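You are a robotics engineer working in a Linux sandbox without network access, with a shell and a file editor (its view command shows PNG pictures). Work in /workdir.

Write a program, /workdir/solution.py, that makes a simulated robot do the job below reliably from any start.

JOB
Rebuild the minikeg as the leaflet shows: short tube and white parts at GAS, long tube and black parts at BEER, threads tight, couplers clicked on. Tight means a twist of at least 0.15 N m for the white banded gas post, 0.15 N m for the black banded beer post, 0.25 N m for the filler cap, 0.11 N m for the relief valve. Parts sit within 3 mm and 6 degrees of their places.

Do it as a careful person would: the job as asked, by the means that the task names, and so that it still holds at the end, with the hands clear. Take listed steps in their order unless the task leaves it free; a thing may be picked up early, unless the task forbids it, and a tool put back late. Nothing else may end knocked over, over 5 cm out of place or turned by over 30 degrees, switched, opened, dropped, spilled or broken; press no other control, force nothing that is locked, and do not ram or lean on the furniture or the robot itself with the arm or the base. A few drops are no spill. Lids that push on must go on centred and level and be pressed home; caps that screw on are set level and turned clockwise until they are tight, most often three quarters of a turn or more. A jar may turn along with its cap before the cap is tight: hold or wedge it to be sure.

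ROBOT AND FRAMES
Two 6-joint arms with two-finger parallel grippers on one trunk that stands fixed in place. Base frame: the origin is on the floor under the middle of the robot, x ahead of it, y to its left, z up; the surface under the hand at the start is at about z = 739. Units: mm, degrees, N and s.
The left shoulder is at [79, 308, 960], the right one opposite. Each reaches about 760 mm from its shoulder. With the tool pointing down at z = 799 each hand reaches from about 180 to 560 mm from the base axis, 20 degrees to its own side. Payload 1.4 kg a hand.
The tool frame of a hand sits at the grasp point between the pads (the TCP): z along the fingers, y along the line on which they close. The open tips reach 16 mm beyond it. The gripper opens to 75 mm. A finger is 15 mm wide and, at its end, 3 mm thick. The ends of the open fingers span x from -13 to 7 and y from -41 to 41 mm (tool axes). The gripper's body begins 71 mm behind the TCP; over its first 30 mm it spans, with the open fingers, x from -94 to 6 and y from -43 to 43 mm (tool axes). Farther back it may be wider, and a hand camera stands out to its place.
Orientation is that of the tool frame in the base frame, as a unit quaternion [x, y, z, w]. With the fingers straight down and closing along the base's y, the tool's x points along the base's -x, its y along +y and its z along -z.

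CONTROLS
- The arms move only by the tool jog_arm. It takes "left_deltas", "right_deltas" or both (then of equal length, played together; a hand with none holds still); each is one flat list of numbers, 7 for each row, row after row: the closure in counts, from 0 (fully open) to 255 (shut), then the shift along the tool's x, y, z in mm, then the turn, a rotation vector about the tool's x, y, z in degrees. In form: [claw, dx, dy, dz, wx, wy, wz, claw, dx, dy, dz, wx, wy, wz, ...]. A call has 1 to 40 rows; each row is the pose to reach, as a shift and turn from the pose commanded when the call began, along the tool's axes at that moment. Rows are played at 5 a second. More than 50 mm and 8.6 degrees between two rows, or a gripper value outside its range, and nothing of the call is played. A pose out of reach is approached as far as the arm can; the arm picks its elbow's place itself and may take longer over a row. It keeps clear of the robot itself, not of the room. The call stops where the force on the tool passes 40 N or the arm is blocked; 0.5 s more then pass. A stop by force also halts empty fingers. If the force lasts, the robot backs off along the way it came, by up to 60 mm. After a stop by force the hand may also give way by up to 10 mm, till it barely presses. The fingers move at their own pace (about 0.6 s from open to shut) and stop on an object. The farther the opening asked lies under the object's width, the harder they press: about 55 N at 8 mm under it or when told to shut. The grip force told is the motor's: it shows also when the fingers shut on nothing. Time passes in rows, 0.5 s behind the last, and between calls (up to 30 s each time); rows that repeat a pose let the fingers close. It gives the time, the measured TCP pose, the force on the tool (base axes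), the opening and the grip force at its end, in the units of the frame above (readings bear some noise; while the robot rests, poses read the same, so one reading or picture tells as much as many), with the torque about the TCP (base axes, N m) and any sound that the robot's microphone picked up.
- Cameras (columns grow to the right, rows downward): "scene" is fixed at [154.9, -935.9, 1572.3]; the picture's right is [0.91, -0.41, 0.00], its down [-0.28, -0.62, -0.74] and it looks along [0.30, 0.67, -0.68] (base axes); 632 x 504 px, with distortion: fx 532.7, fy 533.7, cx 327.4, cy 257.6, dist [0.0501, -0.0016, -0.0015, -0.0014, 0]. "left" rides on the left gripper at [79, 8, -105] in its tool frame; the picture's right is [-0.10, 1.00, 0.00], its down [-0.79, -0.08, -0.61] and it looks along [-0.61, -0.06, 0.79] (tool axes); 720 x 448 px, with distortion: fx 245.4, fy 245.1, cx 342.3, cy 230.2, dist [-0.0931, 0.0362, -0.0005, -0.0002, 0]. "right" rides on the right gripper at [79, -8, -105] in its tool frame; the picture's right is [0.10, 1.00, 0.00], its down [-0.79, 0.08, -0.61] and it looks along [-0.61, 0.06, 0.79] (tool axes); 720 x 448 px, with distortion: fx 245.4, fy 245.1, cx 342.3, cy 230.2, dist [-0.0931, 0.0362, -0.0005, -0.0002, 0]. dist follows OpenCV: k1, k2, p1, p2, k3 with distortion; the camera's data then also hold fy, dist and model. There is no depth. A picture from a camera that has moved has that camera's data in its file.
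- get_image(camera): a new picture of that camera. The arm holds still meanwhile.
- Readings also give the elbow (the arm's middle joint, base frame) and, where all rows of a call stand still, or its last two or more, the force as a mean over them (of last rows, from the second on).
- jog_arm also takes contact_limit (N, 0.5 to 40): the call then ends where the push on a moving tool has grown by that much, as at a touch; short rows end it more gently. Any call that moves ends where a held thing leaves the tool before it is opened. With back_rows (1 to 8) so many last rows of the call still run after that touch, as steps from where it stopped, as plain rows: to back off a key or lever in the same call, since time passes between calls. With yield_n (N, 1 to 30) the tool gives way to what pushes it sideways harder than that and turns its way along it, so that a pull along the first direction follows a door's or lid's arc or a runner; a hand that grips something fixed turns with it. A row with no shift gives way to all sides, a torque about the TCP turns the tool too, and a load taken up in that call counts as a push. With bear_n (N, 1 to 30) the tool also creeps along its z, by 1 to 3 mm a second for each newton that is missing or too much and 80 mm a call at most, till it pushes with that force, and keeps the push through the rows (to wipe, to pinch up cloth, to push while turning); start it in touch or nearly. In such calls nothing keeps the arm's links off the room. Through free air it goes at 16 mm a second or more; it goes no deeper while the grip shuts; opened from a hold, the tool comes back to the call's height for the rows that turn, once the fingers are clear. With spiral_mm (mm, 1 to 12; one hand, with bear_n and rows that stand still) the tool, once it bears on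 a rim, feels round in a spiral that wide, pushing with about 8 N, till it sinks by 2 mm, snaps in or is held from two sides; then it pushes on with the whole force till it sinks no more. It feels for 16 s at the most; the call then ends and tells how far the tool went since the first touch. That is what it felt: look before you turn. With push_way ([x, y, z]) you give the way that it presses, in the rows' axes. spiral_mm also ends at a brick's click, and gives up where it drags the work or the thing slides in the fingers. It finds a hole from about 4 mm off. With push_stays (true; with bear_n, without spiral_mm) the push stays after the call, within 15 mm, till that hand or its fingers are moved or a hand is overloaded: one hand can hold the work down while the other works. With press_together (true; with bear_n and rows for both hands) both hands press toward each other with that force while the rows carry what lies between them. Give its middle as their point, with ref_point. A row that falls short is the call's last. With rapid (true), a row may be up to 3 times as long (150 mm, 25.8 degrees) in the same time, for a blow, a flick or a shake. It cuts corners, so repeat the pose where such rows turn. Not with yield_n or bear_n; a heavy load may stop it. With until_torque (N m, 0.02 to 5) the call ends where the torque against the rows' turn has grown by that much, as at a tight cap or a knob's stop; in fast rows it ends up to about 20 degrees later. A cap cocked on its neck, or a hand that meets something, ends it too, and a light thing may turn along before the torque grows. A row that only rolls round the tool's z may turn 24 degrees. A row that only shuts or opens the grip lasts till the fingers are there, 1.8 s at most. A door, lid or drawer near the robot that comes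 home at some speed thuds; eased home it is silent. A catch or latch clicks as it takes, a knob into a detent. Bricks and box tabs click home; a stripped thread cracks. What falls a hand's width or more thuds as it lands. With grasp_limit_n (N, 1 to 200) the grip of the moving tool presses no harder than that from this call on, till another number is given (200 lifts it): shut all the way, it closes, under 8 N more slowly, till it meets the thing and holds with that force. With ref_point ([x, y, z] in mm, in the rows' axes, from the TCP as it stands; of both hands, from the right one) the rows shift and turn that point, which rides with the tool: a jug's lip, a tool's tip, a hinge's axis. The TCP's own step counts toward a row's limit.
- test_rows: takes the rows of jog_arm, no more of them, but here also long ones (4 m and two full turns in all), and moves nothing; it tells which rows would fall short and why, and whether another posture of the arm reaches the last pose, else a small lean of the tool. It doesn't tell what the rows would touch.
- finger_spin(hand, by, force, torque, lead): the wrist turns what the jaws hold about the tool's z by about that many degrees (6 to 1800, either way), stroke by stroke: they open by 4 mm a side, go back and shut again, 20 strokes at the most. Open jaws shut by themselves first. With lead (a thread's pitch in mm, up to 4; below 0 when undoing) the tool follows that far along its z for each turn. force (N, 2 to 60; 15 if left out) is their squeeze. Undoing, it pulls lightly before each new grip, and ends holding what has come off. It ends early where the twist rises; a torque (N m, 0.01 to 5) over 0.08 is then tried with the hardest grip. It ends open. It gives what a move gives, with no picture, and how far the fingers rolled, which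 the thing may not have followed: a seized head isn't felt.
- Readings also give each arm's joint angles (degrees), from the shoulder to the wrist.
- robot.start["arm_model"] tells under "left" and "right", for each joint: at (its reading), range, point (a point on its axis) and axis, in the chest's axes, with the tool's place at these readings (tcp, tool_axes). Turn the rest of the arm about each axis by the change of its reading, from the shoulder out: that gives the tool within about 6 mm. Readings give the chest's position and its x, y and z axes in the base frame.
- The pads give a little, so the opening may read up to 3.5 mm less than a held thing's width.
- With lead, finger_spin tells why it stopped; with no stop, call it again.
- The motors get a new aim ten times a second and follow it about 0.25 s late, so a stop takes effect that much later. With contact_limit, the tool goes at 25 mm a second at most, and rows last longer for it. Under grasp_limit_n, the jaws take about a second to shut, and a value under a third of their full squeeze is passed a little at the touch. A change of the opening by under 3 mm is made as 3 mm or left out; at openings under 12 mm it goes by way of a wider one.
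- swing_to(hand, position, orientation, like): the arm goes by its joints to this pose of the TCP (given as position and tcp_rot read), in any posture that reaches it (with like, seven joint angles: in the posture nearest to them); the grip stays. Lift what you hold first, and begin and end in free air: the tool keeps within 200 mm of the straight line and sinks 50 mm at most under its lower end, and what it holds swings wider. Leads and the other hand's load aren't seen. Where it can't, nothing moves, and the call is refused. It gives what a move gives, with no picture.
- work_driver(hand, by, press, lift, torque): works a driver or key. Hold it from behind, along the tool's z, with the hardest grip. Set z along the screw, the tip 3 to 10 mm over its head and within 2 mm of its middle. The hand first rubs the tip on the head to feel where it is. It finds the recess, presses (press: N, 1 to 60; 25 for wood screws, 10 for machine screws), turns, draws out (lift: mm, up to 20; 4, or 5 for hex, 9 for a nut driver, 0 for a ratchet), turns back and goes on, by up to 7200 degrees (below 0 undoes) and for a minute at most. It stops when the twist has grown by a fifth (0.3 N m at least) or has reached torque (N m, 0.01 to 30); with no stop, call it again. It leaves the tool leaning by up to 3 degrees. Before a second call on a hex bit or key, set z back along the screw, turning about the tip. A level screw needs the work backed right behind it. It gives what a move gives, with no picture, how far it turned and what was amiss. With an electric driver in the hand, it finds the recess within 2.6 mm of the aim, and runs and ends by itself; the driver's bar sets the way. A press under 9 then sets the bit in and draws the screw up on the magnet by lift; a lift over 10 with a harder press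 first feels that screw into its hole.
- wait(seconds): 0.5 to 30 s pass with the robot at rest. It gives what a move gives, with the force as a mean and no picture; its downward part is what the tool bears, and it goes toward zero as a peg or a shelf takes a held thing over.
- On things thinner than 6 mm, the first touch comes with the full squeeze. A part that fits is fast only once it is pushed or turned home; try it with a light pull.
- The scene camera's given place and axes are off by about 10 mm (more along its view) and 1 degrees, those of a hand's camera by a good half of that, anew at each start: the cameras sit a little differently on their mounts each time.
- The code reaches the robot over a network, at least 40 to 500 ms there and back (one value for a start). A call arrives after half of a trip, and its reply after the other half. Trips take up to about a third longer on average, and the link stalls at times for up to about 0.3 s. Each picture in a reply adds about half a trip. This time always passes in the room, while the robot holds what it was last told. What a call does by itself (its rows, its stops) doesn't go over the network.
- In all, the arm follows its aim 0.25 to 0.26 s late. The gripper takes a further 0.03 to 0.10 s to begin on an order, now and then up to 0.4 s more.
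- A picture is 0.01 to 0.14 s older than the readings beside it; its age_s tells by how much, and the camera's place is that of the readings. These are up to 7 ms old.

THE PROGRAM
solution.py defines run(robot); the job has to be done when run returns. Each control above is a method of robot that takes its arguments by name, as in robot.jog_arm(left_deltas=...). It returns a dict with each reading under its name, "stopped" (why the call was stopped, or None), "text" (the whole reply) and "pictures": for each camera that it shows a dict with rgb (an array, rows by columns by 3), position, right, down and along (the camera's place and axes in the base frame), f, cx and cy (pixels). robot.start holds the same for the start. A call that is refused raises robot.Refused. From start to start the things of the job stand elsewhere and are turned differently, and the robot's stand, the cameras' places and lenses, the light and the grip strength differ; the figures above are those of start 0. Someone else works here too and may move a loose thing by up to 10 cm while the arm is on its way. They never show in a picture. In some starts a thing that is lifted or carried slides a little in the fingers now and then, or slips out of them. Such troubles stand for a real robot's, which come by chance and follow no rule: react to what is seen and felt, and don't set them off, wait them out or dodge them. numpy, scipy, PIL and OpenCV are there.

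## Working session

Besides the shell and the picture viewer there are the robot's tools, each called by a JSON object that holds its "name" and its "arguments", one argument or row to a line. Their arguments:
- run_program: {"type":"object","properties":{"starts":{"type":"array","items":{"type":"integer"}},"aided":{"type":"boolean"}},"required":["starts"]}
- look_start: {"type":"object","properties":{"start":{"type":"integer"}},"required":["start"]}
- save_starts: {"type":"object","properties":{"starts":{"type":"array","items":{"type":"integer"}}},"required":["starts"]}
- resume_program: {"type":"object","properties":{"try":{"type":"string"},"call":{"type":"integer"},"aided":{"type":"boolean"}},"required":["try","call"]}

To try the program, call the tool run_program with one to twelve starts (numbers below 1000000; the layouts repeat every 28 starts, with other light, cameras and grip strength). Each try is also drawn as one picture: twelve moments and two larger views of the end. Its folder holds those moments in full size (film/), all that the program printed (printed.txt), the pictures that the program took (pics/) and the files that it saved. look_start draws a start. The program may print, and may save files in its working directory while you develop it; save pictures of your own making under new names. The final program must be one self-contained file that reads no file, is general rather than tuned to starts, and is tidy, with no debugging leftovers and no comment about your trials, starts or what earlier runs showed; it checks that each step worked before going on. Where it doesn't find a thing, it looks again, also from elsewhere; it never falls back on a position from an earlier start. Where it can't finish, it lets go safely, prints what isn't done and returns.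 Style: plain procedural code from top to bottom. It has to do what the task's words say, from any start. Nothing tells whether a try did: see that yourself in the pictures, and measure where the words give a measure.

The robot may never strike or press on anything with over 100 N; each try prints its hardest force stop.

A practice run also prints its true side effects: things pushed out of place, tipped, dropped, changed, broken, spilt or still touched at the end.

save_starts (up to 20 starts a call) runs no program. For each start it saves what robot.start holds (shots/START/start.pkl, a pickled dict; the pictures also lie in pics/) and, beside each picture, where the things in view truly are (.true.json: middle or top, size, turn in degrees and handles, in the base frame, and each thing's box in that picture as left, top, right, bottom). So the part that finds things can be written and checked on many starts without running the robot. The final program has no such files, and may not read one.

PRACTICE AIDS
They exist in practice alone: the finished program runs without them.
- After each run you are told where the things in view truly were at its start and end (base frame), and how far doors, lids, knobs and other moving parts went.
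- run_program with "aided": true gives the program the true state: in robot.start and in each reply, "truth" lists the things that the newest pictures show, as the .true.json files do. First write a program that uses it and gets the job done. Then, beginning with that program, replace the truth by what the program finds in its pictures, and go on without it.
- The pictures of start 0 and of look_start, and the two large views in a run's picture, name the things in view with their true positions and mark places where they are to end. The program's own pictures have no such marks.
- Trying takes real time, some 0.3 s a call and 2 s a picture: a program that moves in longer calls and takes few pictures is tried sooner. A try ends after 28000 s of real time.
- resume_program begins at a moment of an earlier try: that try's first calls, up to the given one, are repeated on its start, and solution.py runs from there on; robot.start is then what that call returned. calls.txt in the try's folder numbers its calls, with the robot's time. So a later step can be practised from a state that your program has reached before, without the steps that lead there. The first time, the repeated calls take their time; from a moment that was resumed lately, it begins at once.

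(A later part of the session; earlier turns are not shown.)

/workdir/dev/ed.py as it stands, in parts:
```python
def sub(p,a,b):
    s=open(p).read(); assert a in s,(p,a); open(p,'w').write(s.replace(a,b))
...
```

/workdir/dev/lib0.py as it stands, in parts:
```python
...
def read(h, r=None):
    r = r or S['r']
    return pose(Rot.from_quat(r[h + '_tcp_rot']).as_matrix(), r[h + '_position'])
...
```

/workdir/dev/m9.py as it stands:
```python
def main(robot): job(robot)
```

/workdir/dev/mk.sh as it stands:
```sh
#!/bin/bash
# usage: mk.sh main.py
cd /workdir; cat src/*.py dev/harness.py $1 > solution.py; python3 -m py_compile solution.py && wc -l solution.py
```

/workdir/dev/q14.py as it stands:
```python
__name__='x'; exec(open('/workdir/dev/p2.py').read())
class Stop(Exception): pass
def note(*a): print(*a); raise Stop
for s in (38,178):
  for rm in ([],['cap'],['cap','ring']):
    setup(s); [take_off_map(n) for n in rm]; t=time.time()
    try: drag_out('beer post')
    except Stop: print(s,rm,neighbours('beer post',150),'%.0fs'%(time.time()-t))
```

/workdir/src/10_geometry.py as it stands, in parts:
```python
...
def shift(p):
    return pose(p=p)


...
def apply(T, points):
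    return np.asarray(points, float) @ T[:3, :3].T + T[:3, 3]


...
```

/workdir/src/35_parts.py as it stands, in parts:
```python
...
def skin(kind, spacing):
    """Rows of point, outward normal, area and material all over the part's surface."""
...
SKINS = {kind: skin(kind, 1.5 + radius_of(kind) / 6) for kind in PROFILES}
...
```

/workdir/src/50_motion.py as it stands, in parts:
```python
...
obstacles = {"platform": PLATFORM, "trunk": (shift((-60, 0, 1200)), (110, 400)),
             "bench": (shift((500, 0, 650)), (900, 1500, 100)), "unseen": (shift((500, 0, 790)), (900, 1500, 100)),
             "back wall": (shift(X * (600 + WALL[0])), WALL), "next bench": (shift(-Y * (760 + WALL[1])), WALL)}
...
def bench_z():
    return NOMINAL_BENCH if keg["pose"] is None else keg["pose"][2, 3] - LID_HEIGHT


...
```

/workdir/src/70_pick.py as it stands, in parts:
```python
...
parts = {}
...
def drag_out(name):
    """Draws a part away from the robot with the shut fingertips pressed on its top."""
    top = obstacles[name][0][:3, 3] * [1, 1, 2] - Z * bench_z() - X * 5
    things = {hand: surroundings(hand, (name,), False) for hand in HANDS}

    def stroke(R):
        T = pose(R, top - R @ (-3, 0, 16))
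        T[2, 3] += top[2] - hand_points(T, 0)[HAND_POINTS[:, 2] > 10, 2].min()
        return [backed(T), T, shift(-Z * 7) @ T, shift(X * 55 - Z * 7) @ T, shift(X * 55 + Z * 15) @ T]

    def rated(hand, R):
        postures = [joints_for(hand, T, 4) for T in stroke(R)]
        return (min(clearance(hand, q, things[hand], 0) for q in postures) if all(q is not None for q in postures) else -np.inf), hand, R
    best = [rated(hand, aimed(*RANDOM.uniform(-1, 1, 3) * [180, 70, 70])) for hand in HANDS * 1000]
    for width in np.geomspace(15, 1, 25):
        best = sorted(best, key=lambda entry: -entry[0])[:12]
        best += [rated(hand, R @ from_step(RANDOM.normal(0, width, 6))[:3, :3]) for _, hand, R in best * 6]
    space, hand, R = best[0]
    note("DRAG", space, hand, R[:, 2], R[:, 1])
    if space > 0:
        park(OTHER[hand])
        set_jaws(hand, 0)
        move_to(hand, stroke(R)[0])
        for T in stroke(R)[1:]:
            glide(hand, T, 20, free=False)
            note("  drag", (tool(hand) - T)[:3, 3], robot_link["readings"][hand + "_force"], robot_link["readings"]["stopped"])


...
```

View /workdir/shots/38/pics/000_scene.png

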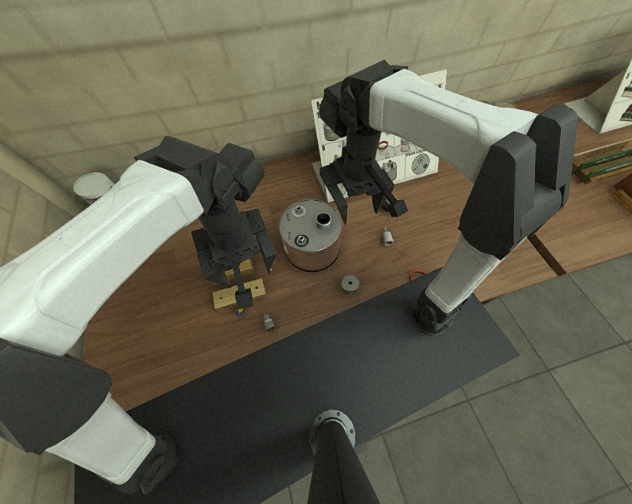

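```bash
cd /workdir; cat src/35_parts.py | head -60; cat dev/ed.py
python3 - <<'E'
exec(open('/workdir/dev/ed.py').read())
sub('src/70_pick.py','''    top = obstacles[name][0][:3, 3] * [1, 1, 2] - Z * bench_z() - X * 5
''','''    skin = apply(parts[name]["pose"], SKINS[parts[name]["kind"]][:, :3])
    top = skin[skin[:, 2] > skin[:, 2].max() - 1].mean(0) - X * 3
''')
sub('src/70_pick.py','shift(-Z * 7) @ T, shift(X * 55 - Z * 7) @ T, shift(X * 55 + Z * 15) @ T]','shift(-Z * 5) @ T, shift(X * 30 - Z * 4) @ T, shift(X * 45 + Z * 15) @ T]')
E
python3 dev/q14.py
```

```text
# ---------------------------------------------------------------- the parts' shapes

BENCH, STEEL, WHITE, BLACK, RED, BLUE, BRASS = range(7)


def tube_profile(length):
    return [(0, 3, STEEL), (0, 3.8, STEEL), (length - 2, 3.8, STEEL), (length - 2, 7, STEEL), (length, 7, STEEL), (length, 3.2, BLACK)]


def post_profile(colour):
    return [(0, 10, STEEL), (0, 12.9, STEEL), (19, 12.9, STEEL), (19, 11, colour), (25, 11, STEEL), (25, 9, STEEL),
            (39.5, 9, STEEL), (41, 7.5, STEEL), (41, 3.5, BLACK)]


def coupler_profile(colour):
    return [(0, 10, colour), (0, 14.7, colour), (12, 14.7, colour), (12, 13, colour), (32, 13, colour), (39, 8.5, colour),
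            (39, 5, STEEL), (43.5, 5, STEEL), (43.5, 3.7, STEEL), (59, 3.7, STEEL), (59, 0, STEEL)]


# Each part is turned round its z axis and mounted with z up. Rows: z, radius, and the material from there to the next row.
PROFILES = {kind: np.array(rows, float) for kind, rows in {
    "short tube": tube_profile(52), "long tube": tube_profile(130),
    "poppet": [(0, 0, STEEL), (0.4, 2, STEEL), (6, 2, STEEL), (6, 5.5, STEEL), (8.2, 5.5, STEEL), (8.2, 4.8, STEEL), (20, 4.8, RED),
               (20.5, 5.5, RED), (22.3, 5.5, RED), (22.8, 3, STEEL), (25.5, 3, STEEL), (27, 2, STEEL)],
    "gas post": post_profile(WHITE), "beer post": post_profile(BLACK),
    "ring": [(0, 22, RED), (0, 27.1, RED), (8, 27.1, RED), (8, 22, RED), (0, 22, BENCH)],
    "cap": [(0, 22, STEEL), (0, 26.8, STEEL), (22, 26.8, STEEL), (26, 26, STEEL), (28, 24, STEEL), (28, 5, BLACK)],
    "valve": [(0, 0, BRASS), (0.5, 3.9, BRASS), (8, 3.9, BRASS), (8, 10.4, BRASS), (23, 10.4, BRASS), (23, 8.1, BLUE), (29.5, 8.1, BLUE), (32, 5.5, BLUE)],
    "gas coupler": coupler_profile(WHITE), "beer coupler": coupler_profile(BLACK)}.items()}
# The tilt at which each part lies on its side.
LYING_TILT = {"short tube": 86.5, "long tube": 88.5, "poppet": 90, "gas post": 90, "beer post": 90, "valve": 90, "gas coupler": 94, "beer coupler": 94}
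# Heights of a part's lower end over the lid: where it meets the top of what is fitted, where it meets the mouth that it enters,
# where it is safe to let go, how far it is led down, where it comes to rest, and where it sits when it is fast.
HEIGHTS = {kind: dict(zip(("top", "mouth", "safe", "led", "rest", "seat"), row)) for kind, row in {
    "short tube": (15, 15, 11, -35, -35, -35), "long tube": (15, 15, 11, -113, -113, -113), "poppet": (17, 17, 13.5, 7.5, 9.5, 9.5),
    "gas post": (38, 15, 17, 8, 4.5, 0), "beer post": (38, 15, 17, 8, 4.5, 0), "ring": (23, 23, 22, 18, 0, 0), "cap": (23, 23, 20, 12, 14, 8.5),
    "valve": (36.5, 36.5, 34, 29.5, 31, 28), "gas coupler": (41, 41, 38, 25, 27, 26), "beer coupler": (41, 41, 38, 25, 27, 26)}.items()}


def kind_of(name):
    return "poppet" if "poppet" in name else name


def length_of(kind):
    return PROFILES[kind][:, 0].max()


def radius_of(kind):
    return PROFILES[kind][:, 1].max()


def middle_of(kind, T):
    return apply(T, Z * length_of(kind) / 2)


def bounds(kind, T):
    return T @ shift(Z * length_of(kind) / 2), (radius_of(kind), length_of(kind) / 2)


def sub(p,a,b):
    s=open(p).read(); assert a in s,(p,a); open(p,'w').write(s.replace(a,b))
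def between(p,a,b,new):
    s=open(p).read(); i=s.index(a); j=s.index(b,i) if b else len(s); open(p,'w').write(s[:i]+new+s[j:])
DRAG 3.8356166846304376 right [-0.74 -0.29 -0.61] [-0.67  0.2   0.72]
38 [] ['poppet2', 'cap'] 15s
DRAG 3.777747303141476 right [-0.74 -0.29 -0.61] [-0.67  0.21  0.72]
38 ['cap'] ['poppet2'] 15s
DRAG 3.749961840562227 right [-0.74 -0.29 -0.61] [-0.67  0.21  0.72]
38 ['cap', 'ring'] ['poppet2'] 14s
DRAG 2.4812734299405133 right [-0.75 -0.28 -0.61] [-0.66  0.16  0.74]
178 [] ['poppet2', 'cap'] 15s
DRAG 2.4161022656295437 right [-0.75 -0.28 -0.61] [-0.66  0.17  0.73]
178 ['cap'] ['poppet2'] 14s
DRAG 2.354153833641231 right [-0.74 -0.28 -0.61] [-0.66  0.16  0.73]
178 ['cap', 'ring'] ['poppet2'] 15s
```

```bash
cd /workdir; cat src/80_place.py
```

```text
# ---------------------------------------------------------------- lining up over the keg

def on_keg(place, height):
    return keg["pose"] @ shift(place + Z * height)


def held_pose(hand):
    return tool(hand) @ arms[hand]["held"]["grip"]


def cylinders_of(kind, T):
    rows = PROFILES[kind]
    return [(T, max(a[1], b[1]), a[0], b[0]) for a, b in zip(rows, rows[1:]) if b[0] > a[0]]


def anchored(view, screens=()):
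    """The view with its hand put where the keg in the picture says it is, if the keg shows well there."""
    fit = fit_keg(view, keg["pose"], [1.5, 1.5, 1.5, 0.3, 0.3, 0.5], (6, 2, 1.5), screens)
    if fit["match"] < 0.6:
        fit = max(fit, fit_keg(view, keg["pose"], [3, 3, 3, 0.5, 0.5, 1], (16, 6, 2, 1.5), screens), key=lambda fit: fit["match"])
    note("  anchor", view["name"], fit["match"], fit["points"], to_step(inverse(keg["pose"]) @ fit["pose"]))
    good, step = fit["match"] > 0.5 and fit["points"] > 50, to_step(inverse(keg["pose"]) @ fit["pose"])
    keg["doubted"] |= bool(fit["points"] > 110 and (fit["match"] < 0.42 or norm(step[:2]) > 5 or abs(step[5]) > 2))
    camera = keg["pose"] @ inverse(fit["pose"]) @ view["camera"] if good else view["camera"]
    return dict(view, anchored=good, camera=camera, tool=camera @ inverse(mount(view["name"])))


def look_with_both(screens):
    views = [anchored(look(hand), screens) for hand in HANDS]
    hulls = [hand_hulls(view["tool"], gap(view["name"]), 0.5) for view in views]
    return [dict(view, hulls=own[:-2] + other) for view, own, other in zip(views, hulls, hulls[::-1])]


def sharpness(view, rows, way):
    """How well the visible ones of these outline rows tell a shift along the way."""
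    seen = visible(view, rows[:, :3])
    rows = rows[seen]
    uv = pixels(view, rows[:, :3])
    along, moved = unit(pixels(view, rows[:, :3] + rows[:, 3:6]) - uv), pixels(view, rows[:, :3] + way) - uv
    return 0.01 + np.tanh(np.abs(along[:, 0] * moved[:, 1] - along[:, 1] * moved[:, 0]) / 2).sum() * seen.mean()


def watch(hand, kind, T, depth, postures=()):
    """Takes the hand to where its camera best tells the place of a part over the keg along the direction depth.

    It stays clear of the postures that the other arm is going to take.
    """
    target = apply(T, Z * 8) if T[2, 3] > keg["pose"][2, 3] - 5 else apply(T, Z * length_of(kind))
    outline, marks = part_outline(kind), apply(T, SKINS[kind][np.isin(SKINS[kind][:, 7], list(HUES)), :3])

    def blur(q):
        view = imagined(hand, q)
        eye = view["camera"][:3, 3]
        rows = outline(apply(inverse(T), eye))
        rows = rows[rows[:, 2] < 50 + target[2] - T[2, 3]]
        coloured = visible(view, marks).mean() if len(marks) else 0
        lid = moved_rows(keg["pose"], keg_outline(apply(inverse(keg["pose"]), eye))[::3])
        flat = max(0.0, 0.35 - unit(eye - target)[2])
        return (1 + 6 * flat) * (1 / sharpness(view, moved_rows(T, rows), depth) / (1 + 2 * coloured) + 0.5 / sharpness(view, lid, depth))
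    things = [shape for q in postures if q is not None for shape in arm_shapes(OTHER[hand], q)]
    travel_to_any(hand, sorted(viewpoints(hand, target, (90, 260), 120, (-10, 65), 16, 45, things), key=blur))


def measure_held(hand):
    """Finds with both cameras how the part sits in the hand, where it may have slid or swung; tells whether it was made out."""
    check_held(hand)
    held, T = arms[hand]["held"], tool(hand)
    kind = held["kind"]
    views = look_with_both(cylinders_of(kind, held_pose(hand)))
    seen_tool = views[HANDS.index(hand)]["tool"]
    guess, pivot = seen_tool @ held.get("seen grip", held["grip"]), seen_tool @ shift(held["pad"])
    found, score = likeliest(search_part(views, kind, guess, [2, 0.5, 2, 0.8, 3, 0.8], pivot) for _ in range(3))
    if score < 4 * SEEN:
        swung = likeliest(search_part(views, kind, guess, [4, 1, 4, 1.5, 12, 1.5], pivot) for _ in range(3))
        found, score = swung if swung[1] > max(score, SEEN) + 2 * SEEN else (found, score)
    note("held fit", score, to_step(inverse(pivot) @ found @ inverse(guess) @ pivot))
    seen = score > SEEN and any(view["anchored"] for view in views)
    if seen:
        held.update({"grip": inverse(T) @ found, "seen grip": inverse(seen_tool) @ found})
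    versus(kind, found)
    return seen


def holding_at(hand, goal):
    """The tool pose nearest to the present one that has the held part at the goal."""
    part = held_pose(hand)
    return pose(turn_onto(part[:3, 2], goal[:3, 2]) @ part[:3, :3], goal[:3, 3]) @ inverse(arms[hand]["held"]["grip"])


def line_up(hand, place):
    """Brings the held part's lower end to just over the mouth that it has to enter; tells whether the cameras confirm that."""
    held = arms[hand]["held"]
    top, mouth, led = [HEIGHTS[held["kind"]][key] for key in ("top", "mouth", "led")]
    T = hold_for(hand, on_keg(place, mouth))
    park(OTHER[hand])
    move_to(hand, shift(Z * (top - mouth + 30)) @ T)
    check_held(hand)
    glide(hand, shift(Z * (top - mouth + 14)) @ T)
    depth = unit(((tool(hand) @ mount(hand))[:3, 3] - held_pose(hand)[:3, 3]) * [1, 1, 0.4])
    set_jaws(OTHER[hand], 75)
    watch(OTHER[hand], held["kind"], held_pose(hand), depth, [joints_for(hand, shift(Z * (led - mouth + up)) @ T, 0) for up in (0, RISE)])
    if not measure_held(hand):
        return False
    if top > mouth:
        glide(hand, holding_at(hand, on_keg(place, top + 4)), 30)
    goal = on_keg(place, mouth + 3)
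    glide(hand, holding_at(hand, goal), 30)
    settle(hand, held["grip"][:3, 3], goal[:3, 3], 0.8)
    if not measure_held(hand):
        return False
    return settle(hand, held["grip"][:3, 3], goal[:3, 3], 0.4) < 2


def lower(hand, place, height, speed=15.0, square=False):
    """Leads the held part down to this height, setting it upright on the way if asked to; gives the miss."""
    goal = on_keg(place, height)
    glide(hand, holding_at(hand, goal) if square else shift(goal[:3, 3] - held_pose(hand)[:3, 3]) @ tool(hand), speed, free=False)
    where(hand, place, "lower %d" % height)
    return norm((held_pose(hand) - goal)[:3, 3])


def feel_round(hand, place, height):
    """Leads the held part round in a spiral while it bears lightly on the rim."""
    T = holding_at(hand, on_keg(place, height))
    path = [joints_for(hand, shift(rz(1440 * share) @ X * 3 * np.sin(np.pi * share ** 3) ** 0.5) @ T, 0) for share in np.linspace(0, 0.999, 48)]
    follow(hand, [q for q in path if q is not None] or [arms[hand]["q"]], free=False)
    where(hand, place, "felt")


def entered(hand, place):
    seen, end = measure_held(hand), apply(inverse(on_keg(place, 0)), held_pose(hand)[:3, 3])
    return seen and end[2] < HEIGHTS[arms[hand]["held"]["kind"]]["safe"] and norm(end[:2]) < 3.5


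def insert(hand, place):
    """Sets the held part into its place and lets go once the cameras show it to have entered."""
    kind = arms[hand]["held"]["kind"]
    heights = HEIGHTS[kind]
    entry = max(heights["led"], heights["mouth"] - 9.5)
    for _ in range(4):
        if line_up(hand, place):
            led = heights["mouth"] - descent(kind, holding_at(hand, on_keg(place, heights["mouth"])))
            lower(hand, place, entry)
            inside = entered(hand, place)
            if not inside:
                feel_round(hand, place, entry)
                inside = entered(hand, place)
            if inside and (held_pose(hand) - on_keg(place, max(led, heights["rest"])))[2, 3] > 2:
                inside = lower(hand, place, led, 30, square="tube" in kind) < 14
            if inside:
                check_held(hand)
                return let_go(hand)
        glide(hand, shift(Z * (on_keg(place, heights["top"] + 20) - held_pose(hand))[2, 3]) @ tool(hand), 30)
    keg["doubted"] = True
    raise Trouble("the %s doesn't go into its place" % kind)


def inspect(kind, place, heights, looks=4):
    """The pose of a part that sits on the keg at about one of these heights, most likely the first, or None if no look shows it there."""
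    for attempt in range(looks):
        if attempt:
            relocate_keg()
            park(HANDS[attempt % 2])
            watch(OTHER[HANDS[attempt % 2]], kind, on_keg(place, heights[0]), Z)
        views = [view for view in look_with_both(cylinders_of(kind, on_keg(place, heights[0]))) if view["anchored"]]
        fits = [search_part(views, kind, on_keg(place, height), [0.6, 0.6, 1.5, 2, 2, 0]) for height in heights if views]
        note("inspect", kind, *["%.0f/%.1f" % (f[1], f[0][2, 3] - keg["pose"][2, 3]) for f in fits])
        found, score = likeliest(fits[:1] + [(T, score - 2 * SEEN) for T, score in fits[1:]])
        if score > 4 * SEEN:
            versus(kind, found)
            return found
    return None


def lid_only(view):
    """The view with all beyond the lid painted in the lid's colour."""
    rim = pixels(view, apply(keg["pose"], circle(KEG_RADIUS)[:, :3]))
    inside = cv2.fillPoly(np.zeros(view["rgb"].shape[:2]), [np.int32(rim)], 1) > 0
    return dict(view, rgb=np.where(inside[..., None], view["rgb"], np.uint8(np.median(view["rgb"][inside], axis=0))))


def search_lid(views, kind):
    """The likeliest pose for a part that has fallen onto the lid, and its score."""
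    centre, steps = keg["pose"][:3, 3], np.arange(-KEG_RADIUS, KEG_RADIUS, 2.0)
    moves = np.array([shift(offset) for offset in corners(steps, steps, [0]) if norm(offset) < KEG_RADIUS - 3])
    judged, guesses = [dict(edge_odds(view, centre, KEG_RADIUS + 25), cylinders=[], hulls=[]) for view in views], []
    for tilt in stances(kind):
        for yaw in range(0, 360, 10 if tilt else 360):
            T = shift(Z * LID_HEIGHT) @ resting(kind, centre, yaw, tilt)
            scores = sum(pose_scores(view, kind, T, moves @ T) for view in judged)
            free = (k for k in np.argsort(-scores)[:200] if has_room(kind, moves[k] @ T))
            guesses += [(moves[k] @ T, scores[k]) for k in itertools.islice(free, 1)]
    fits = [search_part(views, kind, T, [2, 2, 2, 0, 12, 6], pose(rz(heading(T[:3, 2])), middle_of(kind, T)))
            for T, _ in sorted(guesses, key=lambda guess: -guess[1])[:10]]
    return likeliest(fit for fit in fits if has_room(kind, fit[0]))


def find_on_lid(name):
    """Puts the part on the map if it lies on the keg."""
    views = []
    for hand in HANDS:
        park(OTHER[hand])
        views += [lid_only(anchored(view)) for view in views_from(hand, viewpoints(hand, keg["pose"][:3, 3], (170, 230), 3, (-25, 20)))]
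    T, score = search_lid(views, kind_of(name))
    note("LID", name, len(views), score)
    if score > 2 * SEEN * len(views):
        put_down_on_map(name, kind_of(name), T)
        versus(kind_of(name), T)


# ---------------------------------------------------------------- making fast

# Each thread has three turns; for this many degrees it is turned briskly, and slowly from there on.
FREE_TURN = 1040


def widest_stroke(kind, T):
    """The hand and the tool poses for the longest clockwise stroke on a part that stands at T."""
    best = (0, None, None)
    for hand, slant in itertools.product(HANDS, (10, 20, 30, 40)):
        things = surroundings(hand, other_arm=False)
        poses = [hold["tool"] for hold in grips_on(kind, T, slant)][::-1]
        joints = [joints_for(hand, place, 7) for place in poses]
        free = [q is not None and joints_for(hand, shift(Z * RISE) @ place) is not None and clearance(hand, q, things, GRIPS[kind][2] + 14) > 3
                for q, place in zip(joints, poses)]
        for usable, run in itertools.groupby(zip(free * 2, poses * 2), key=lambda entry: entry[0]):
            stroke = [place for _, place in run]
            if usable and len(stroke) - slant / 5 + 6 > best[0]:
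                best = (len(stroke) - slant / 5 + 6, hand, stroke)
    if best[1] is None:
        raise Trouble("no room to turn the %s" % kind)
    return best[1:]


def reach_for(hand, T, width):
    park(OTHER[hand])
    set_jaws(hand, width + SLACK)
    move_to(hand, shift(Z * RISE) @ T)
    glide(hand, T)


def screw_down(kind, T, twist):
    """Turns the part stroke by stroke till it resists with well over this twist; tells whether it came to that."""
    hand, stroke = widest_stroke(kind, T)
    height, _, width, _ = GRIPS[kind]
    spot, span = apply(T, Z * height), 15 * (len(stroke) - 1)

    def path(first, last, step):
        return [joints_for(hand, turned_about(spot, -first - (last - first) * share, stroke[0]), 0) for share in eased(abs(last - first) / step)]
    note("stroke", hand, len(stroke), angle(stroke[0][:3, 2], -Z))
    reach_for(hand, stroke[0], width)
    turned, resisted, tight = 0.0, False, False
    for _ in range(30):
        settle(hand, apply(inverse(stroke[0]), spot), spot, 1.0, 2)
        set_jaws(hand, 0, grasp_limit_n=200)
        if abs(gap(hand) - width) > 4:
            raise Trouble("the fingers miss the %s" % kind)
        done = 0
        while (resisted or turned > FREE_TURN + 30) and done < 30 and not tight:
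            reply = follow(hand, path(done, done + 5, 12), free=False)
            done, tight = done + 5, reply[hand + "_torque"][2] > 1.3 * twist + 0.09
            note("  test", done, reply[hand + "_torque"], reply[hand + "_force"], arms[hand]["aim"][5] - arms[hand]["q"][5], sounds(reply))
        if not tight:
            free = np.clip(FREE_TURN - turned, done, span)
            rows = path(done, free, 8) * bool(free > done) + path(free, span, 3) * bool(free < span)
            reply = follow(hand, rows, free=False, until_torque=twist + 0.05)
            resisted = bool(reply["stopped"])
        done = (heading(stroke[0][:3, 1]) - heading(tool(hand)[:3, 1]) + 20) % 360 - 20
        turned += done
        note("turned", turned, gap(hand), reply[hand + "_force"], reply[hand + "_torque"], resisted, sounds(reply))
        set_jaws(hand, width + SLACK)
        peek(hand, kind)
        if tight:
            break
        follow(hand, path(done, 0, 20), rapid=True)
    glide(hand, shift(Z * RISE) @ tool(hand))
    return tight


def press_home(kind, T, by_spout):
    """Grips the coupler by its body or its spout and presses ever harder till it snaps on; tells whether it did."""
    hand, stroke = widest_stroke(kind, T)
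    place = shift(Z * 24 * by_spout) @ stroke[len(stroke) // 2]
    reach_for(hand, place, GRIPS[kind][2])
    settle(hand, np.zeros(3), place[:3, 3], 0.8, 4)
    set_jaws(hand, 0, grasp_limit_n=200)
    start, aim = tool(hand), forward(hand, arms[hand]["aim"])
    aims, snapped = [arms[hand]["aim"]], False
    for depth in range(8, 140, 8):
        aims.append(solve(hand, shift(-Z * depth) @ aim))
        reply = send(hand, aims[-1:] * 2)
        snapped = "snap" in str(reply.get("heard"))
        note("  press", depth, tool(hand)[:3, 3] - start[:3, 3], reply[hand + "_force"], sounds(reply))
        if snapped or reply["stopped"] or reply[hand + "_force"][2] > 33 or norm((tool(hand) - start)[:3, 3]) > 12:
            break
    if not reply["stopped"]:
        send(hand, aims[::-1] + aims[:1])
    set_jaws(hand, GRIPS[kind][2] + SLACK)
    glide(hand, shift(Z * RISE) @ tool(hand))
    return snapped
```

```bash
cd /workdir; dev/mk.sh dev/m9.py
```

```text
2459 solution.py
```

{"name": "run_program", "arguments": {
  "starts": [10,23,66,19,200,201,202,203],
  "aided": true
}}

```text
start 10: the program ran to its end; ended at 1899 s after 784 calls; force stops 1, the hardest at 71 N; side effects: none; picture: runs/048_start10/film.png
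truly, at the start (base frame, mm): minikeg middle [414.0, -147.0, 817.0], turned 162.0 degrees; short gas tube middle [563.0, 1.0, 767.0], turned -124.0 degrees; poppet valve middle [393.0, -1.0, 755.0], turned -98.0 degrees; long beer tube middle [445.0, 134.0, 812.0], turned -97.0 degrees; poppet valve middle [159.0, -70.0, 755.0], turned -22.0 degrees; sealing ring middle [184.0, -393.0, 745.0], turned -26.0 degrees; white banded gas post middle [245.0, 54.0, 754.0], turned 0.0 degrees; gas coupler middle [349.0, -378.0, 755.0], turned -20.0 degrees; black banded beer post middle [153.0, -130.0, 754.0], turned 115.0 degrees; beer coupler middle [441.0, -433.0, 755.0], turned -164.0 degrees; filler cap middle [249.0, -196.0, 755.0], turned 117.0 degrees; relief valve middle [310.0, 115.0, 752.0], turned -124.0 degrees; parts block middle [355.0, 102.0, 750.0], turned -96.0 degrees; tube rack middle [442.0, 102.0, 759.0], turned -97.0 degrees; leaflet middle [627.0, -483.0, 874.0], turned -96.0 degrees
truly, at the end (base frame, mm): minikeg middle [401.0, -139.0, 817.0], turned 154.0 degrees; poppet valve middle [371.0, -93.0, 894.0], turned -172.0 degrees; sealing ring middle [184.0, -393.0, 745.0], turned -26.0 degrees; white banded gas post middle [456.0, -135.0, 892.0], turned -65.0 degrees; gas coupler middle [349.0, -378.0, 755.0], turned -20.0 degrees; black banded beer post middle [153.0, -130.0, 754.0], turned 115.0 degrees; beer coupler middle [441.0, -433.0, 755.0], turned -164.0 degrees; filler cap middle [450.0, -306.0, 755.0], turned 123.0 degrees; relief valve middle [310.0, 115.0, 752.0], turned -124.0 degrees
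Setback: out of reach for the right arm
Setback: out of reach for the right arm
Setback: no way to take the beer post
Setback: no way to take the beer post
Setback: no way to take the beer post
Setback: no way to take the beer post
Setback: no way to take the beer post
Setback: no way to take the beer post
Giving up: no way to take the beer post
Not done: beer post, ring, cap, valve, gas coupler, beer coupler
cpu 1077 real 3127 calls 784 MB 417

start 23: the program ran to its end; ended at 1511 s after 869 calls; force stops 0; side effects: none; picture: runs/048_start23/film.png
truly, at the start (base frame, mm): minikeg middle [486.0, -141.0, 817.0], turned 6.0 degrees; short gas tube middle [537.0, 16.0, 767.0], turned 4.0 degrees; poppet valve middle [322.0, 33.0, 754.0], turned -23.0 degrees; long beer tube middle [642.0, 149.0, 812.0], turned -114.0 degrees; poppet valve middle [310.0, 153.0, 754.0], turned 175.0 degrees; sealing ring middle [404.0, -329.0, 745.0], turned -2.0 degrees; white banded gas post middle [661.0, -119.0, 753.0], turned 59.0 degrees; gas coupler middle [623.0, -291.0, 754.0], turned -57.0 degrees; black banded beer post middle [302.0, -123.0, 753.0], turned 140.0 degrees; beer coupler middle [476.0, -406.0, 754.0], turned 130.0 degrees; filler cap middle [322.0, -495.0, 755.0], turned 90.0 degrees; relief valve middle [548.0, -291.0, 751.0], turned 40.0 degrees; parts block middle [483.0, 79.0, 750.0], turned -93.0 degrees; tube rack middle [629.0, 120.0, 759.0], turned -114.0 degrees
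truly, at the end (base frame, mm): minikeg middle [486.0, -140.0, 817.0], turned 6.0 degrees; sealing ring middle [483.0, -104.0, 875.0], turned 141.0 degrees; white banded gas post middle [441.0, -173.0, 892.0], turned -111.0 degrees; gas coupler middle [441.0, -173.0, 925.0], turned 119.0 degrees; black banded beer post middle [537.0, -163.0, 892.0], turned -105.0 degrees; beer coupler middle [537.0, -163.0, 925.0], turned -102.0 degrees; filler cap middle [483.0, -104.0, 893.0], turned 165.0 degrees; relief valve middle [483.0, -104.0, 914.0], turned 7.0 degrees
Setback: no way to take the long tube
Setback: the gas coupler isn't where it was
The keg is rebuilt.
cpu 290 real 2469 calls 869 MB 414

start 66: the program ran to its end; ended at 2100 s after 1079 calls; force stops 0; side effects: none; picture: runs/048_start66/film.png
truly, at the start (base frame, mm): minikeg middle [530.0, -9.0, 824.0], turned 162.0 degrees; short gas tube middle [679.0, 139.0, 774.0], turned -124.0 degrees; poppet valve middle [509.0, 137.0, 761.0], turned -98.0 degrees; long beer tube middle [561.0, 272.0, 819.0], turned -96.0 degrees; poppet valve middle [275.0, 68.0, 761.0], turned -22.0 degrees; sealing ring middle [300.0, -255.0, 752.0], turned -26.0 degrees; white banded gas post middle [361.0, 193.0, 760.0], turned 0.0 degrees; gas coupler middle [465.0, -240.0, 761.0], turned -20.0 degrees; black banded beer post middle [269.0, 8.0, 760.0], turned 115.0 degrees; beer coupler middle [557.0, -295.0, 761.0], turned -164.0 degrees; filler cap middle [365.0, -58.0, 762.0], turned 117.0 degrees; relief valve middle [426.0, 253.0, 758.0], turned -124.0 degrees; parts block middle [471.0, 241.0, 757.0], turned -96.0 degrees; tube rack middle [557.0, 241.0, 766.0], turned -96.0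 degrees
truly, at the end (base frame, mm): minikeg middle [531.0, -10.0, 824.0], turned 162.0 degrees; sealing ring middle [519.0, -44.0, 882.0], turned -75.0 degrees; white banded gas post middle [585.0, 2.0, 899.0], turned 155.0 degrees; gas coupler middle [585.0, 2.0, 934.0], turned -142.0 degrees; black banded beer post middle [493.0, 31.0, 899.0], turned -134.0 degrees; beer coupler middle [557.0, -295.0, 761.0], turned -164.0 degrees; filler cap middle [520.0, -44.0, 900.0], turned 104.0 degrees; relief valve middle [520.0, -44.0, 921.0], turned -178.0 degrees; parts block middle [471.0, 241.0, 757.0], turned -96.0 degrees
Setback: the gas post doesn't get tight
Setback: no room to turn the gas coupler
Setback: no room to turn the gas coupler
Setback: no room to turn the gas coupler
Giving up: no room to turn the gas coupler
Not done: gas coupler, beer coupler
cpu 246 real 3192 calls 1079 MB 404

start 19: the program ran to its end; ended at 1562 s after 661 calls; force stops 0; side effects: none; picture: runs/048_start19/film.png
truly, at the start (base frame, mm): minikeg middle [245.0, -102.0, 807.0], turned 20.0 degrees; short gas tube middle [398.0, 132.0, 757.0], turned 129.0 degrees; long beer tube middle [517.0, 177.0, 802.0], turned -117.0 degrees; poppet valve middle [278.0, 256.0, 745.0], turned 174.0 degrees; sealing ring middle [396.0, -286.0, 735.0], turned 32.0 degrees; white banded gas post middle [401.0, -80.0, 744.0], turned 146.0 degrees; gas coupler middle [433.0, -374.0, 745.0], turned -142.0 degrees; black banded beer post middle [446.0, -18.0, 744.0], turned 0.0 degrees; beer coupler middle [336.0, -461.0, 745.0], turned 83.0 degrees; filler cap middle [256.0, -272.0, 745.0], turned 6.0 degrees; relief valve middle [447.0, -157.0, 742.0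], turned 10.0 degrees; parts block middle [333.0, 117.0, 740.0], turned -90.0 degrees; tube rack middle [502.0, 148.0, 749.0], turned -117.0 degrees; leaflet middle [599.0, -514.0, 864.0], turned -86.0 degrees
truly, at the end (base frame, mm): minikeg middle [245.0, -102.0, 807.0], turned 20.0 degrees; sealing ring middle [233.0, -68.0, 865.0], turned 64.0 degrees; white banded gas post middle [209.0, -144.0, 883.0], turned -65.0 degrees; gas coupler middle [209.0, -144.0, 916.0], turned -61.0 degrees; black banded beer post middle [300.0, -112.0, 883.0], turned 76.0 degrees; beer coupler middle [300.0, -112.0, 916.0], turned -73.0 degrees; filler cap middle [233.0, -68.0, 883.0], turned 30.0 degrees; relief valve middle [233.0, -68.0, 905.0], turned -134.0 degrees; parts block middle [333.0, 117.0, 740.0], turned -90.0 degrees
The keg is rebuilt.
cpu 345 real 2551 calls 661 MB 409

start 200: the program ran to its end; ended at 1585 s after 705 calls; force stops 0; side effects: none; picture: runs/048_start200/film.png
truly, at the start (base frame, mm): minikeg middle [319.0, 79.0, 821.0], turned -178.0 degrees; short gas tube middle [587.0, 134.0, 771.0], turned 70.0 degrees; poppet valve middle [546.0, 57.0, 759.0], turned -76.0 degrees; long beer tube middle [473.0, 363.0, 816.0], turned -69.0 degrees; poppet valve middle [576.0, 70.0, 759.0], turned 87.0 degrees; sealing ring middle [255.0, -87.0, 749.0], turned 152.0 degrees; white banded gas post middle [447.0, 153.0, 758.0], turned -133.0 degrees; gas coupler middle [435.0, -174.0, 759.0], turned -6.0 degrees; black banded beer post middle [187.0, 10.0, 758.0], turned -20.0 degrees; beer coupler middle [371.0, -296.0, 759.0], turned -163.0 degrees; filler cap middle [348.0, -189.0, 759.0], turned -153.0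 degrees; relief valve middle [300.0, -77.0, 756.0], turned -157.0 degrees; parts block middle [366.0, 288.0, 754.0], turned -89.0 degrees; tube rack middle [484.0, 333.0, 763.0], turned -69.0 degrees
truly, at the end (base frame, mm): minikeg middle [320.0, 79.0, 821.0], turned -179.0 degrees; sealing ring middle [320.0, 44.0, 879.0], turned 113.0 degrees; white banded gas post middle [367.0, 108.0, 896.0], turned -117.0 degrees; gas coupler middle [367.0, 108.0, 930.0], turned 67.0 degrees; black banded beer post middle [271.0, 106.0, 896.0], turned 59.0 degrees; beer coupler middle [271.0, 106.0, 930.0], turned -53.0 degrees; filler cap middle [320.0, 43.0, 897.0], turned -126.0 degrees; relief valve middle [320.0, 43.0, 918.0], turned -130.0 degrees; parts block middle [366.0, 288.0, 754.0], turned -89.0 degrees; tube rack middle [484.0, 333.0, 763.0], turned -69.0 degrees
The keg is rebuilt.
cpu 327 real 2557 calls 705 MB 383

start 201: the program ran to its end; ended at 1585 s after 751 calls; force stops 0; side effects: none; picture: runs/048_start201/film.png
truly, at the start (base frame, mm): minikeg middle [380.0, 2.0, 814.0], turned 90.0 degrees; short gas tube middle [454.0, 134.0, 764.0], turned 111.0 degrees; poppet valve middle [263.0, 358.0, 752.0], turned -27.0 degrees; long beer tube middle [476.0, 338.0, 809.0], turned -81.0 degrees; poppet valve middle [503.0, 182.0, 752.0], turned -93.0 degrees; sealing ring middle [398.0, -270.0, 742.0], turned 54.0 degrees; white banded gas post middle [558.0, 210.0, 751.0], turned -2.0 degrees; gas coupler middle [445.0, -184.0, 752.0], turned -5.0 degrees; black banded beer post middle [294.0, 132.0, 751.0], turned 149.0 degrees; beer coupler middle [593.0, -337.0, 752.0], turned 33.0 degrees; filler cap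 middle [571.0, -37.0, 752.0], turned -42.0 degrees; relief valve middle [580.0, 38.0, 749.0], turned -159.0 degrees; parts block middle [392.0, 265.0, 747.0], turned -85.0 degrees; tube rack middle [482.0, 307.0, 756.0], turned -81.0 degrees
truly, at the end (base frame, mm): minikeg middle [379.0, 3.0, 814.0], turned 89.0 degrees; sealing ring middle [343.0, 4.0, 872.0], turned 27.0 degrees; white banded gas post middle [406.0, -46.0, 889.0], turned -142.0 degrees; gas coupler middle [406.0, -46.0, 923.0], turned -152.0 degrees; black banded beer post middle [408.0, 50.0, 889.0], turned 64.0 degrees; beer coupler middle [408.0, 50.0, 923.0], turned -165.0 degrees; filler cap middle [343.0, 4.0, 890.0], turned -62.0 degrees; relief valve middle [343.0, 4.0, 911.0], turned 109.0 degrees; parts block middle [392.0, 265.0, 747.0], turned -85.0 degrees; tube rack middle [482.0, 307.0, 756.0], turned -81.0 degrees
The keg is rebuilt.
cpu 312 real 2498 calls 751 MB 393

start 202: the program ran to its end; ended at 1525 s after 762 calls; force stops 0; side effects: none; picture: runs/048_start202/film.png
truly, at the start (base frame, mm): minikeg middle [344.0, -79.0, 807.0], turned 111.0 degrees; short gas tube middle [570.0, 8.0, 757.0], turned 16.0 degrees; poppet valve middle [486.0, -11.0, 744.0], turned -137.0 degrees; long beer tube middle [478.0, 216.0, 802.0], turned -89.0 degrees; poppet valve middle [270.0, 286.0, 744.0], turned 18.0 degrees; sealing ring middle [247.0, -296.0, 735.0], turned 80.0 degrees; white banded gas post middle [626.0, 195.0, 744.0], turned 25.0 degrees; gas coupler middle [541.0, -96.0, 745.0], turned 36.0 degrees; black banded beer post middle [401.0, 335.0, 744.0], turned -53.0 degrees; beer coupler middle [414.0, -350.0, 745.0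], turned -12.0 degrees; filler cap middle [416.0, -424.0, 745.0], turned -83.0 degrees; relief valve middle [200.0, 252.0, 741.0], turned -6.0 degrees; parts block middle [368.0, 180.0, 740.0], turned -91.0 degrees; tube rack middle [479.0, 184.0, 749.0], turned -89.0 degrees
truly, at the end (base frame, mm): minikeg middle [344.0, -78.0, 807.0], turned 111.0 degrees; sealing ring middle [311.0, -91.0, 865.0], turned 12.0 degrees; white banded gas post middle [388.0, -113.0, 882.0], turned 42.0 degrees; gas coupler middle [388.0, -113.0, 916.0], turned 75.0 degrees; black banded beer post middle [353.0, -24.0, 882.0], turned 56.0 degrees; beer coupler middle [353.0, -24.0, 916.0], turned 147.0 degrees; filler cap middle [311.0, -91.0, 883.0], turned 34.0 degrees; relief valve middle [311.0, -91.0, 904.0], turned 9.0 degrees; parts block middle [368.0, 180.0, 740.0], turned -91.0 degrees; tube rack middle [479.0, 184.0, 749.0], turned -89.0 degrees
The keg is rebuilt.
cpu 336 real 2530 calls 762 MB 397

start 203: the program ran to its end; ended at 1297 s after 657 calls; force stops 0; side effects: none; picture: runs/048_start203/film.png
truly, at the start (base frame, mm): minikeg middle [315.0, -117.0, 825.0], turned 99.0 degrees; short gas tube middle [558.0, 132.0, 775.0], turned -54.0 degrees; poppet valve middle [180.0, -55.0, 763.0], turned 39.0 degrees; long beer tube middle [478.0, 225.0, 820.0], turned -88.0 degrees; poppet valve middle [235.0, 33.0, 763.0], turned -165.0 degrees; sealing ring middle [247.0, -273.0, 753.0], turned -3.0 degrees; white banded gas post middle [256.0, 189.0, 762.0], turned 112.0 degrees; gas coupler middle [466.0, -261.0, 763.0], turned 141.0 degrees; black banded beer post middle [528.0, -57.0, 762.0], turned -79.0 degrees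; beer coupler middle [329.0, -464.0, 763.0], turned 178.0 degrees; filler cap middle [331.0, -359.0, 763.0], turned -99.0 degrees; relief valve middle [463.0, -56.0, 759.0], turned 25.0 degrees; parts block middle [370.0, 129.0, 758.0], turned -90.0 degrees; tube rack middle [479.0, 193.0, 767.0], turned -88.0 degrees; leaflet middle [675.0, -296.0, 882.0], turned -88.0 degrees
truly, at the end (base frame, mm): minikeg middle [314.0, -117.0, 825.0], turned 98.0 degrees; sealing ring middle [279.0, -122.0, 883.0], turned 90.0 degrees; white banded gas post middle [349.0, -160.0, 900.0], turned 65.0 degrees; gas coupler middle [349.0, -160.0, 934.0], turned -82.0 degrees; black banded beer post middle [335.0, -65.0, 900.0], turned 155.0 degrees; beer coupler middle [335.0, -65.0, 934.0], turned 171.0 degrees; filler cap middle [279.0, -122.0, 901.0], turned -47.0 degrees; relief valve middle [279.0, -122.0, 922.0], turned -173.0 degrees; tube rack middle [479.0, 193.0, 767.0], turned -88.0 degrees
The keg is rebuilt.
cpu 257 real 2177 calls 657 MB 397
```

```bash
cd /workdir; cat dev/n.sh; grep -n -E "TROUBLE|CHECKPOINT|PLAN|DRAG|drag|MAP" runs/048_start10/notes.txt | cut -c1-200; echo; grep -E "TROUBLE|CHECKPOINT|PLAN|stroke|MAP" runs/048_start66/notes.txt | cut -c1-170; echo;  grep -E "TROUBLE|MAP" runs/048_start23/notes.txt | cut -c1-200; grep -i -n "force" runs/048_start10/calls.txt | head -5
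```

```text
#!/bin/bash
# n.sh run from to [exclude-regex]
awk -v a=$2 -v b=$3 '$1>=a && $1<=b' /workdir/runs/$1/notes.txt | grep -Ev "${4:-ZZZZ}" | sed -E 's/\["(left|right) joints allow[^]]*\]"\]?//; s/ +/ /g; s/\[ /[/g; s/ None//; s/ \[\]//; s/array//g; s/np.float64//g; s/^ ?([0-9]+) [0-9.]+/\1/' | cut -c1-${W:-130}
10:  64  103.2 CHECKPOINT survey
11:  64  103.2 MAP cap 2 ring 2 beer co 2 gas cou 2 valve 1 gas pos 2 beer po 2 short t 4 long tu 2 gas pop 2 beer po 1
12:  64  103.2 PLAN short tube ('right', array([30]), np.float64(5.9)) ('right', array([30]), np.float64(5.9))
35:  97  187.1 CHECKPOINT in short tube
36:  97  187.1 CHECKPOINT short tube
37:  97  187.1 PLAN long tube ('right', array([40]), np.float64(6.3)) ('right', array([40]), np.float64(6.3))
60: 132  252.5 CHECKPOINT in long tube
61: 132  252.5 CHECKPOINT long tube
62: 132  252.5 PLAN gas poppet (None, np.int64(0), inf) ('right', array([-43.,   0.,  -8.,   3.,   0.,   1.]), np.float64(6.6))
67: 148  319.2 PLAN gas poppet ('right', array([-42,   0]), np.float64(6.6)) ('right', array([-42,   0]), np.float64(6.6))
89: 176  364.9 CHECKPOINT in gas poppet
90: 176  364.9 CHECKPOINT gas poppet
91: 176  364.9 PLAN beer poppet ('right', array([0]), np.float64(4.7)) ('right', array([0]), np.float64(4.7))
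113: 204  429.6 CHECKPOINT in beer poppet
114: 204  429.6 CHECKPOINT beer poppet
115: 204  429.6 PLAN gas post ('left', array([70]), np.float64(13.4)) ('right', array([65., -0.,  2., -0.,  2.,  0.]), np.float64(6.7))
120: 220  471.2 PLAN gas post ('right', array([-48,   0]), np.float64(6.7)) ('right', array([-48,   0]), np.float64(6.7))
133: 259  533.0 TROUBLE out of reach for the right arm
134: 268  559.4 PLAN gas post ('right', array([-48,  12]), np.float64(7.7)) ('right', array([-48,  12]), np.float64(7.7))
147: 306  620.0 TROUBLE out of reach for the right arm
149: 326  661.9 PLAN gas post ('right', array([-55,  12]), np.float64(7.3)) ('right', array([-55,  12]), np.float64(7.3))
172: 359  713.6 CHECKPOINT in gas post
195: 416  849.4 CHECKPOINT gas post
196: 416  849.4 PLAN beer post (None, np.int64(0), inf) (None, np.int64(0), inf)
201: 432  916.2 PLAN beer post (None, np.int64(0), inf) (None, np.int64(0), inf)
202: 432  916.2 DRAG -4.05 right [-0.71 -0.27 -0.65] [-0.69  0.14  0.71]
203: 432  916.2 TROUBLE no way to take the beer post
224: 509 1108.2 PLAN beer post (None, np.int64(0), inf) (None, np.int64(0), inf)
229: 524 1166.9 PLAN beer post (None, np.int64(0), inf) (None, np.int64(0), inf)
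234: 542 1227.5 PLAN beer post (None, np.int64(0), inf) (None, np.int64(0), inf)
239: 557 1283.8 PLAN beer post (None, np.int64(0), inf) (None, np.int64(0), inf)
244: 571 1342.6 PLAN beer post (None, np.int64(0), inf) (None, np.int64(0), inf)
245: 571 1342.6 DRAG -4.26 right [-0.71 -0.28 -0.65] [-0.7   0.16  0.7 ]
246: 571 1342.6 TROUBLE no way to take the beer post
262: 623 1476.5 PLAN beer post (None, np.int64(0), inf) (None, np.int64(0), inf)
263: 623 1476.5 DRAG -10.56 right [-0.73 -0.24 -0.64] [-0.68  0.11  0.73]
264: 623 1476.5 TROUBLE no way to take the beer post
280: 675 1607.9 PLAN beer post (None, np.int64(0), inf) (None, np.int64(0), inf)
281: 675 1607.9 DRAG -21.38 right [-0.76  0.5  -0.42] [ 0.61  0.31 -0.73]
282: 675 1607.9 TROUBLE no way to take the beer post
298: 727 1735.1 PLAN beer post (None, np.int64(0), inf) (None, np.int64(0), inf)
299: 727 1735.1 DRAG -5.91 right [-0.72 -0.26 -0.64] [-0.68  0.13  0.72]
300: 727 1735.1 TROUBLE no way to take the beer post
316: 779 1861.4 PLAN beer post (None, np.int64(0), inf) (None, np.int64(0), inf)
317: 779 1861.4 DRAG -11.26 right [-0.75 -0.22 -0.62] [-0.65  0.08  0.76]
318: 779 1861.4 TROUBLE no way to take the beer post
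337: 784 1898.4 CHECKPOINT end

  64  114.5 CHECKPOINT survey
  64  114.5 MAP ring 2 cap 3 beer co 1 valve 3 gas pos 3 beer po 3 gas cou 2 short t 2 long tu 2 gas pop 2 beer po 2
  64  114.5 PLAN short tube ('left', array([50]), np.float64(7.4)) ('left', array([50]), np.float64(7.4))
 105  214.9 CHECKPOINT in short tube
 105  214.9 CHECKPOINT short tube
 105  214.9 PLAN long tube ('left', array([40]), np.float64(6.2)) ('left', array([40]), np.float64(6.2))
 141  285.6 CHECKPOINT in long tube
 141  285.6 CHECKPOINT long tube
 141  285.6 PLAN gas poppet ('left', array([40]), np.float64(7.4)) ('left', array([40]), np.float64(7.4))
 170  344.7 CHECKPOINT in gas poppet
 170  344.7 CHECKPOINT gas poppet
 170  344.7 PLAN beer poppet ('left', array([30]), np.float64(6.1)) ('left', array([30]), np.float64(6.1))
 200  406.8 CHECKPOINT in beer poppet
 200  406.8 CHECKPOINT beer poppet
 200  406.8 PLAN gas post ('left', array([70]), np.float64(13.6)) ('left', array([73., -1.,  2.,  0.,  0., -0.]), np.float64(13.1))
 230  469.8 CHECKPOINT in gas post
 230  469.8 stroke left 3 40.00
 424  781.9 TROUBLE the gas post doesn't get tight
 429  790.4 stroke left 3 40.00
 487  879.0 CHECKPOINT gas post
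 487  879.0 PLAN beer post ('left', array([-48, -12]), np.float64(6.9)) ('left', array([-48, -12]), np.float64(6.9))
 525  951.5 CHECKPOINT in beer post
 525  951.5 stroke left 9 30.00
 595 1107.1 CHECKPOINT beer post
 595 1107.1 PLAN ring ('right', array([30]), np.float64(9.8)) ('right', array([30]), np.float64(9.8))
 633 1185.8 CHECKPOINT in ring
 633 1185.8 CHECKPOINT ring
 633 1185.8 PLAN cap ('right', array([30]), np.float64(5.8)) ('right', array([30]), np.float64(5.8))
 701 1322.4 CHECKPOINT in cap
 701 1322.4 stroke right 7 30.00
 788 1514.9 CHECKPOINT cap
 788 1514.9 PLAN valve (None, np.int64(0), inf) ('left', array([-60.,  -3.,   1.,  -0.,   1.,  -1.]), np.float64(8.5))
 803 1552.2 PLAN valve ('right', array([-48, -12]), np.float64(8.5)) ('right', array([-48, -12]), np.float64(8.5))
 837 1615.6 CHECKPOINT in valve
 837 1615.6 stroke right 5 30.00
 965 1864.4 CHECKPOINT valve
 965 1864.4 PLAN gas coupler (None, np.int64(0), inf) ('right', array([97.,  2., -2., -1.,  0.,  0.]), np.float64(13.0))
 979 1898.5 PLAN gas coupler ('right', array([64]), np.float64(13.0)) ('right', array([109.,   4.,  -1.,  -0.,  -0.,   0.]), np.float64(13.0))
1065 2077.0 CHECKPOINT in gas coupler
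1065 2077.0 TROUBLE no room to turn the gas coupler
1071 2090.9 TROUBLE no room to turn the gas coupler
1075 2095.5 TROUBLE no room to turn the gas coupler
    hand, stroke = widest_stroke(kind, T)
  File "solution.py", line 2179, in widest_stroke
1079 2100.1 CHECKPOINT end

  62   81.0 MAP ring 2 cap 3 beer co 3 valve 2 gas pos 2 gas cou 2 beer po 2 long tu 2 short t 3 gas pop 5 beer po 3
  95  156.6 TROUBLE no way to take the long tube
 729 1283.8 TROUBLE the gas coupler isn't where it was
```

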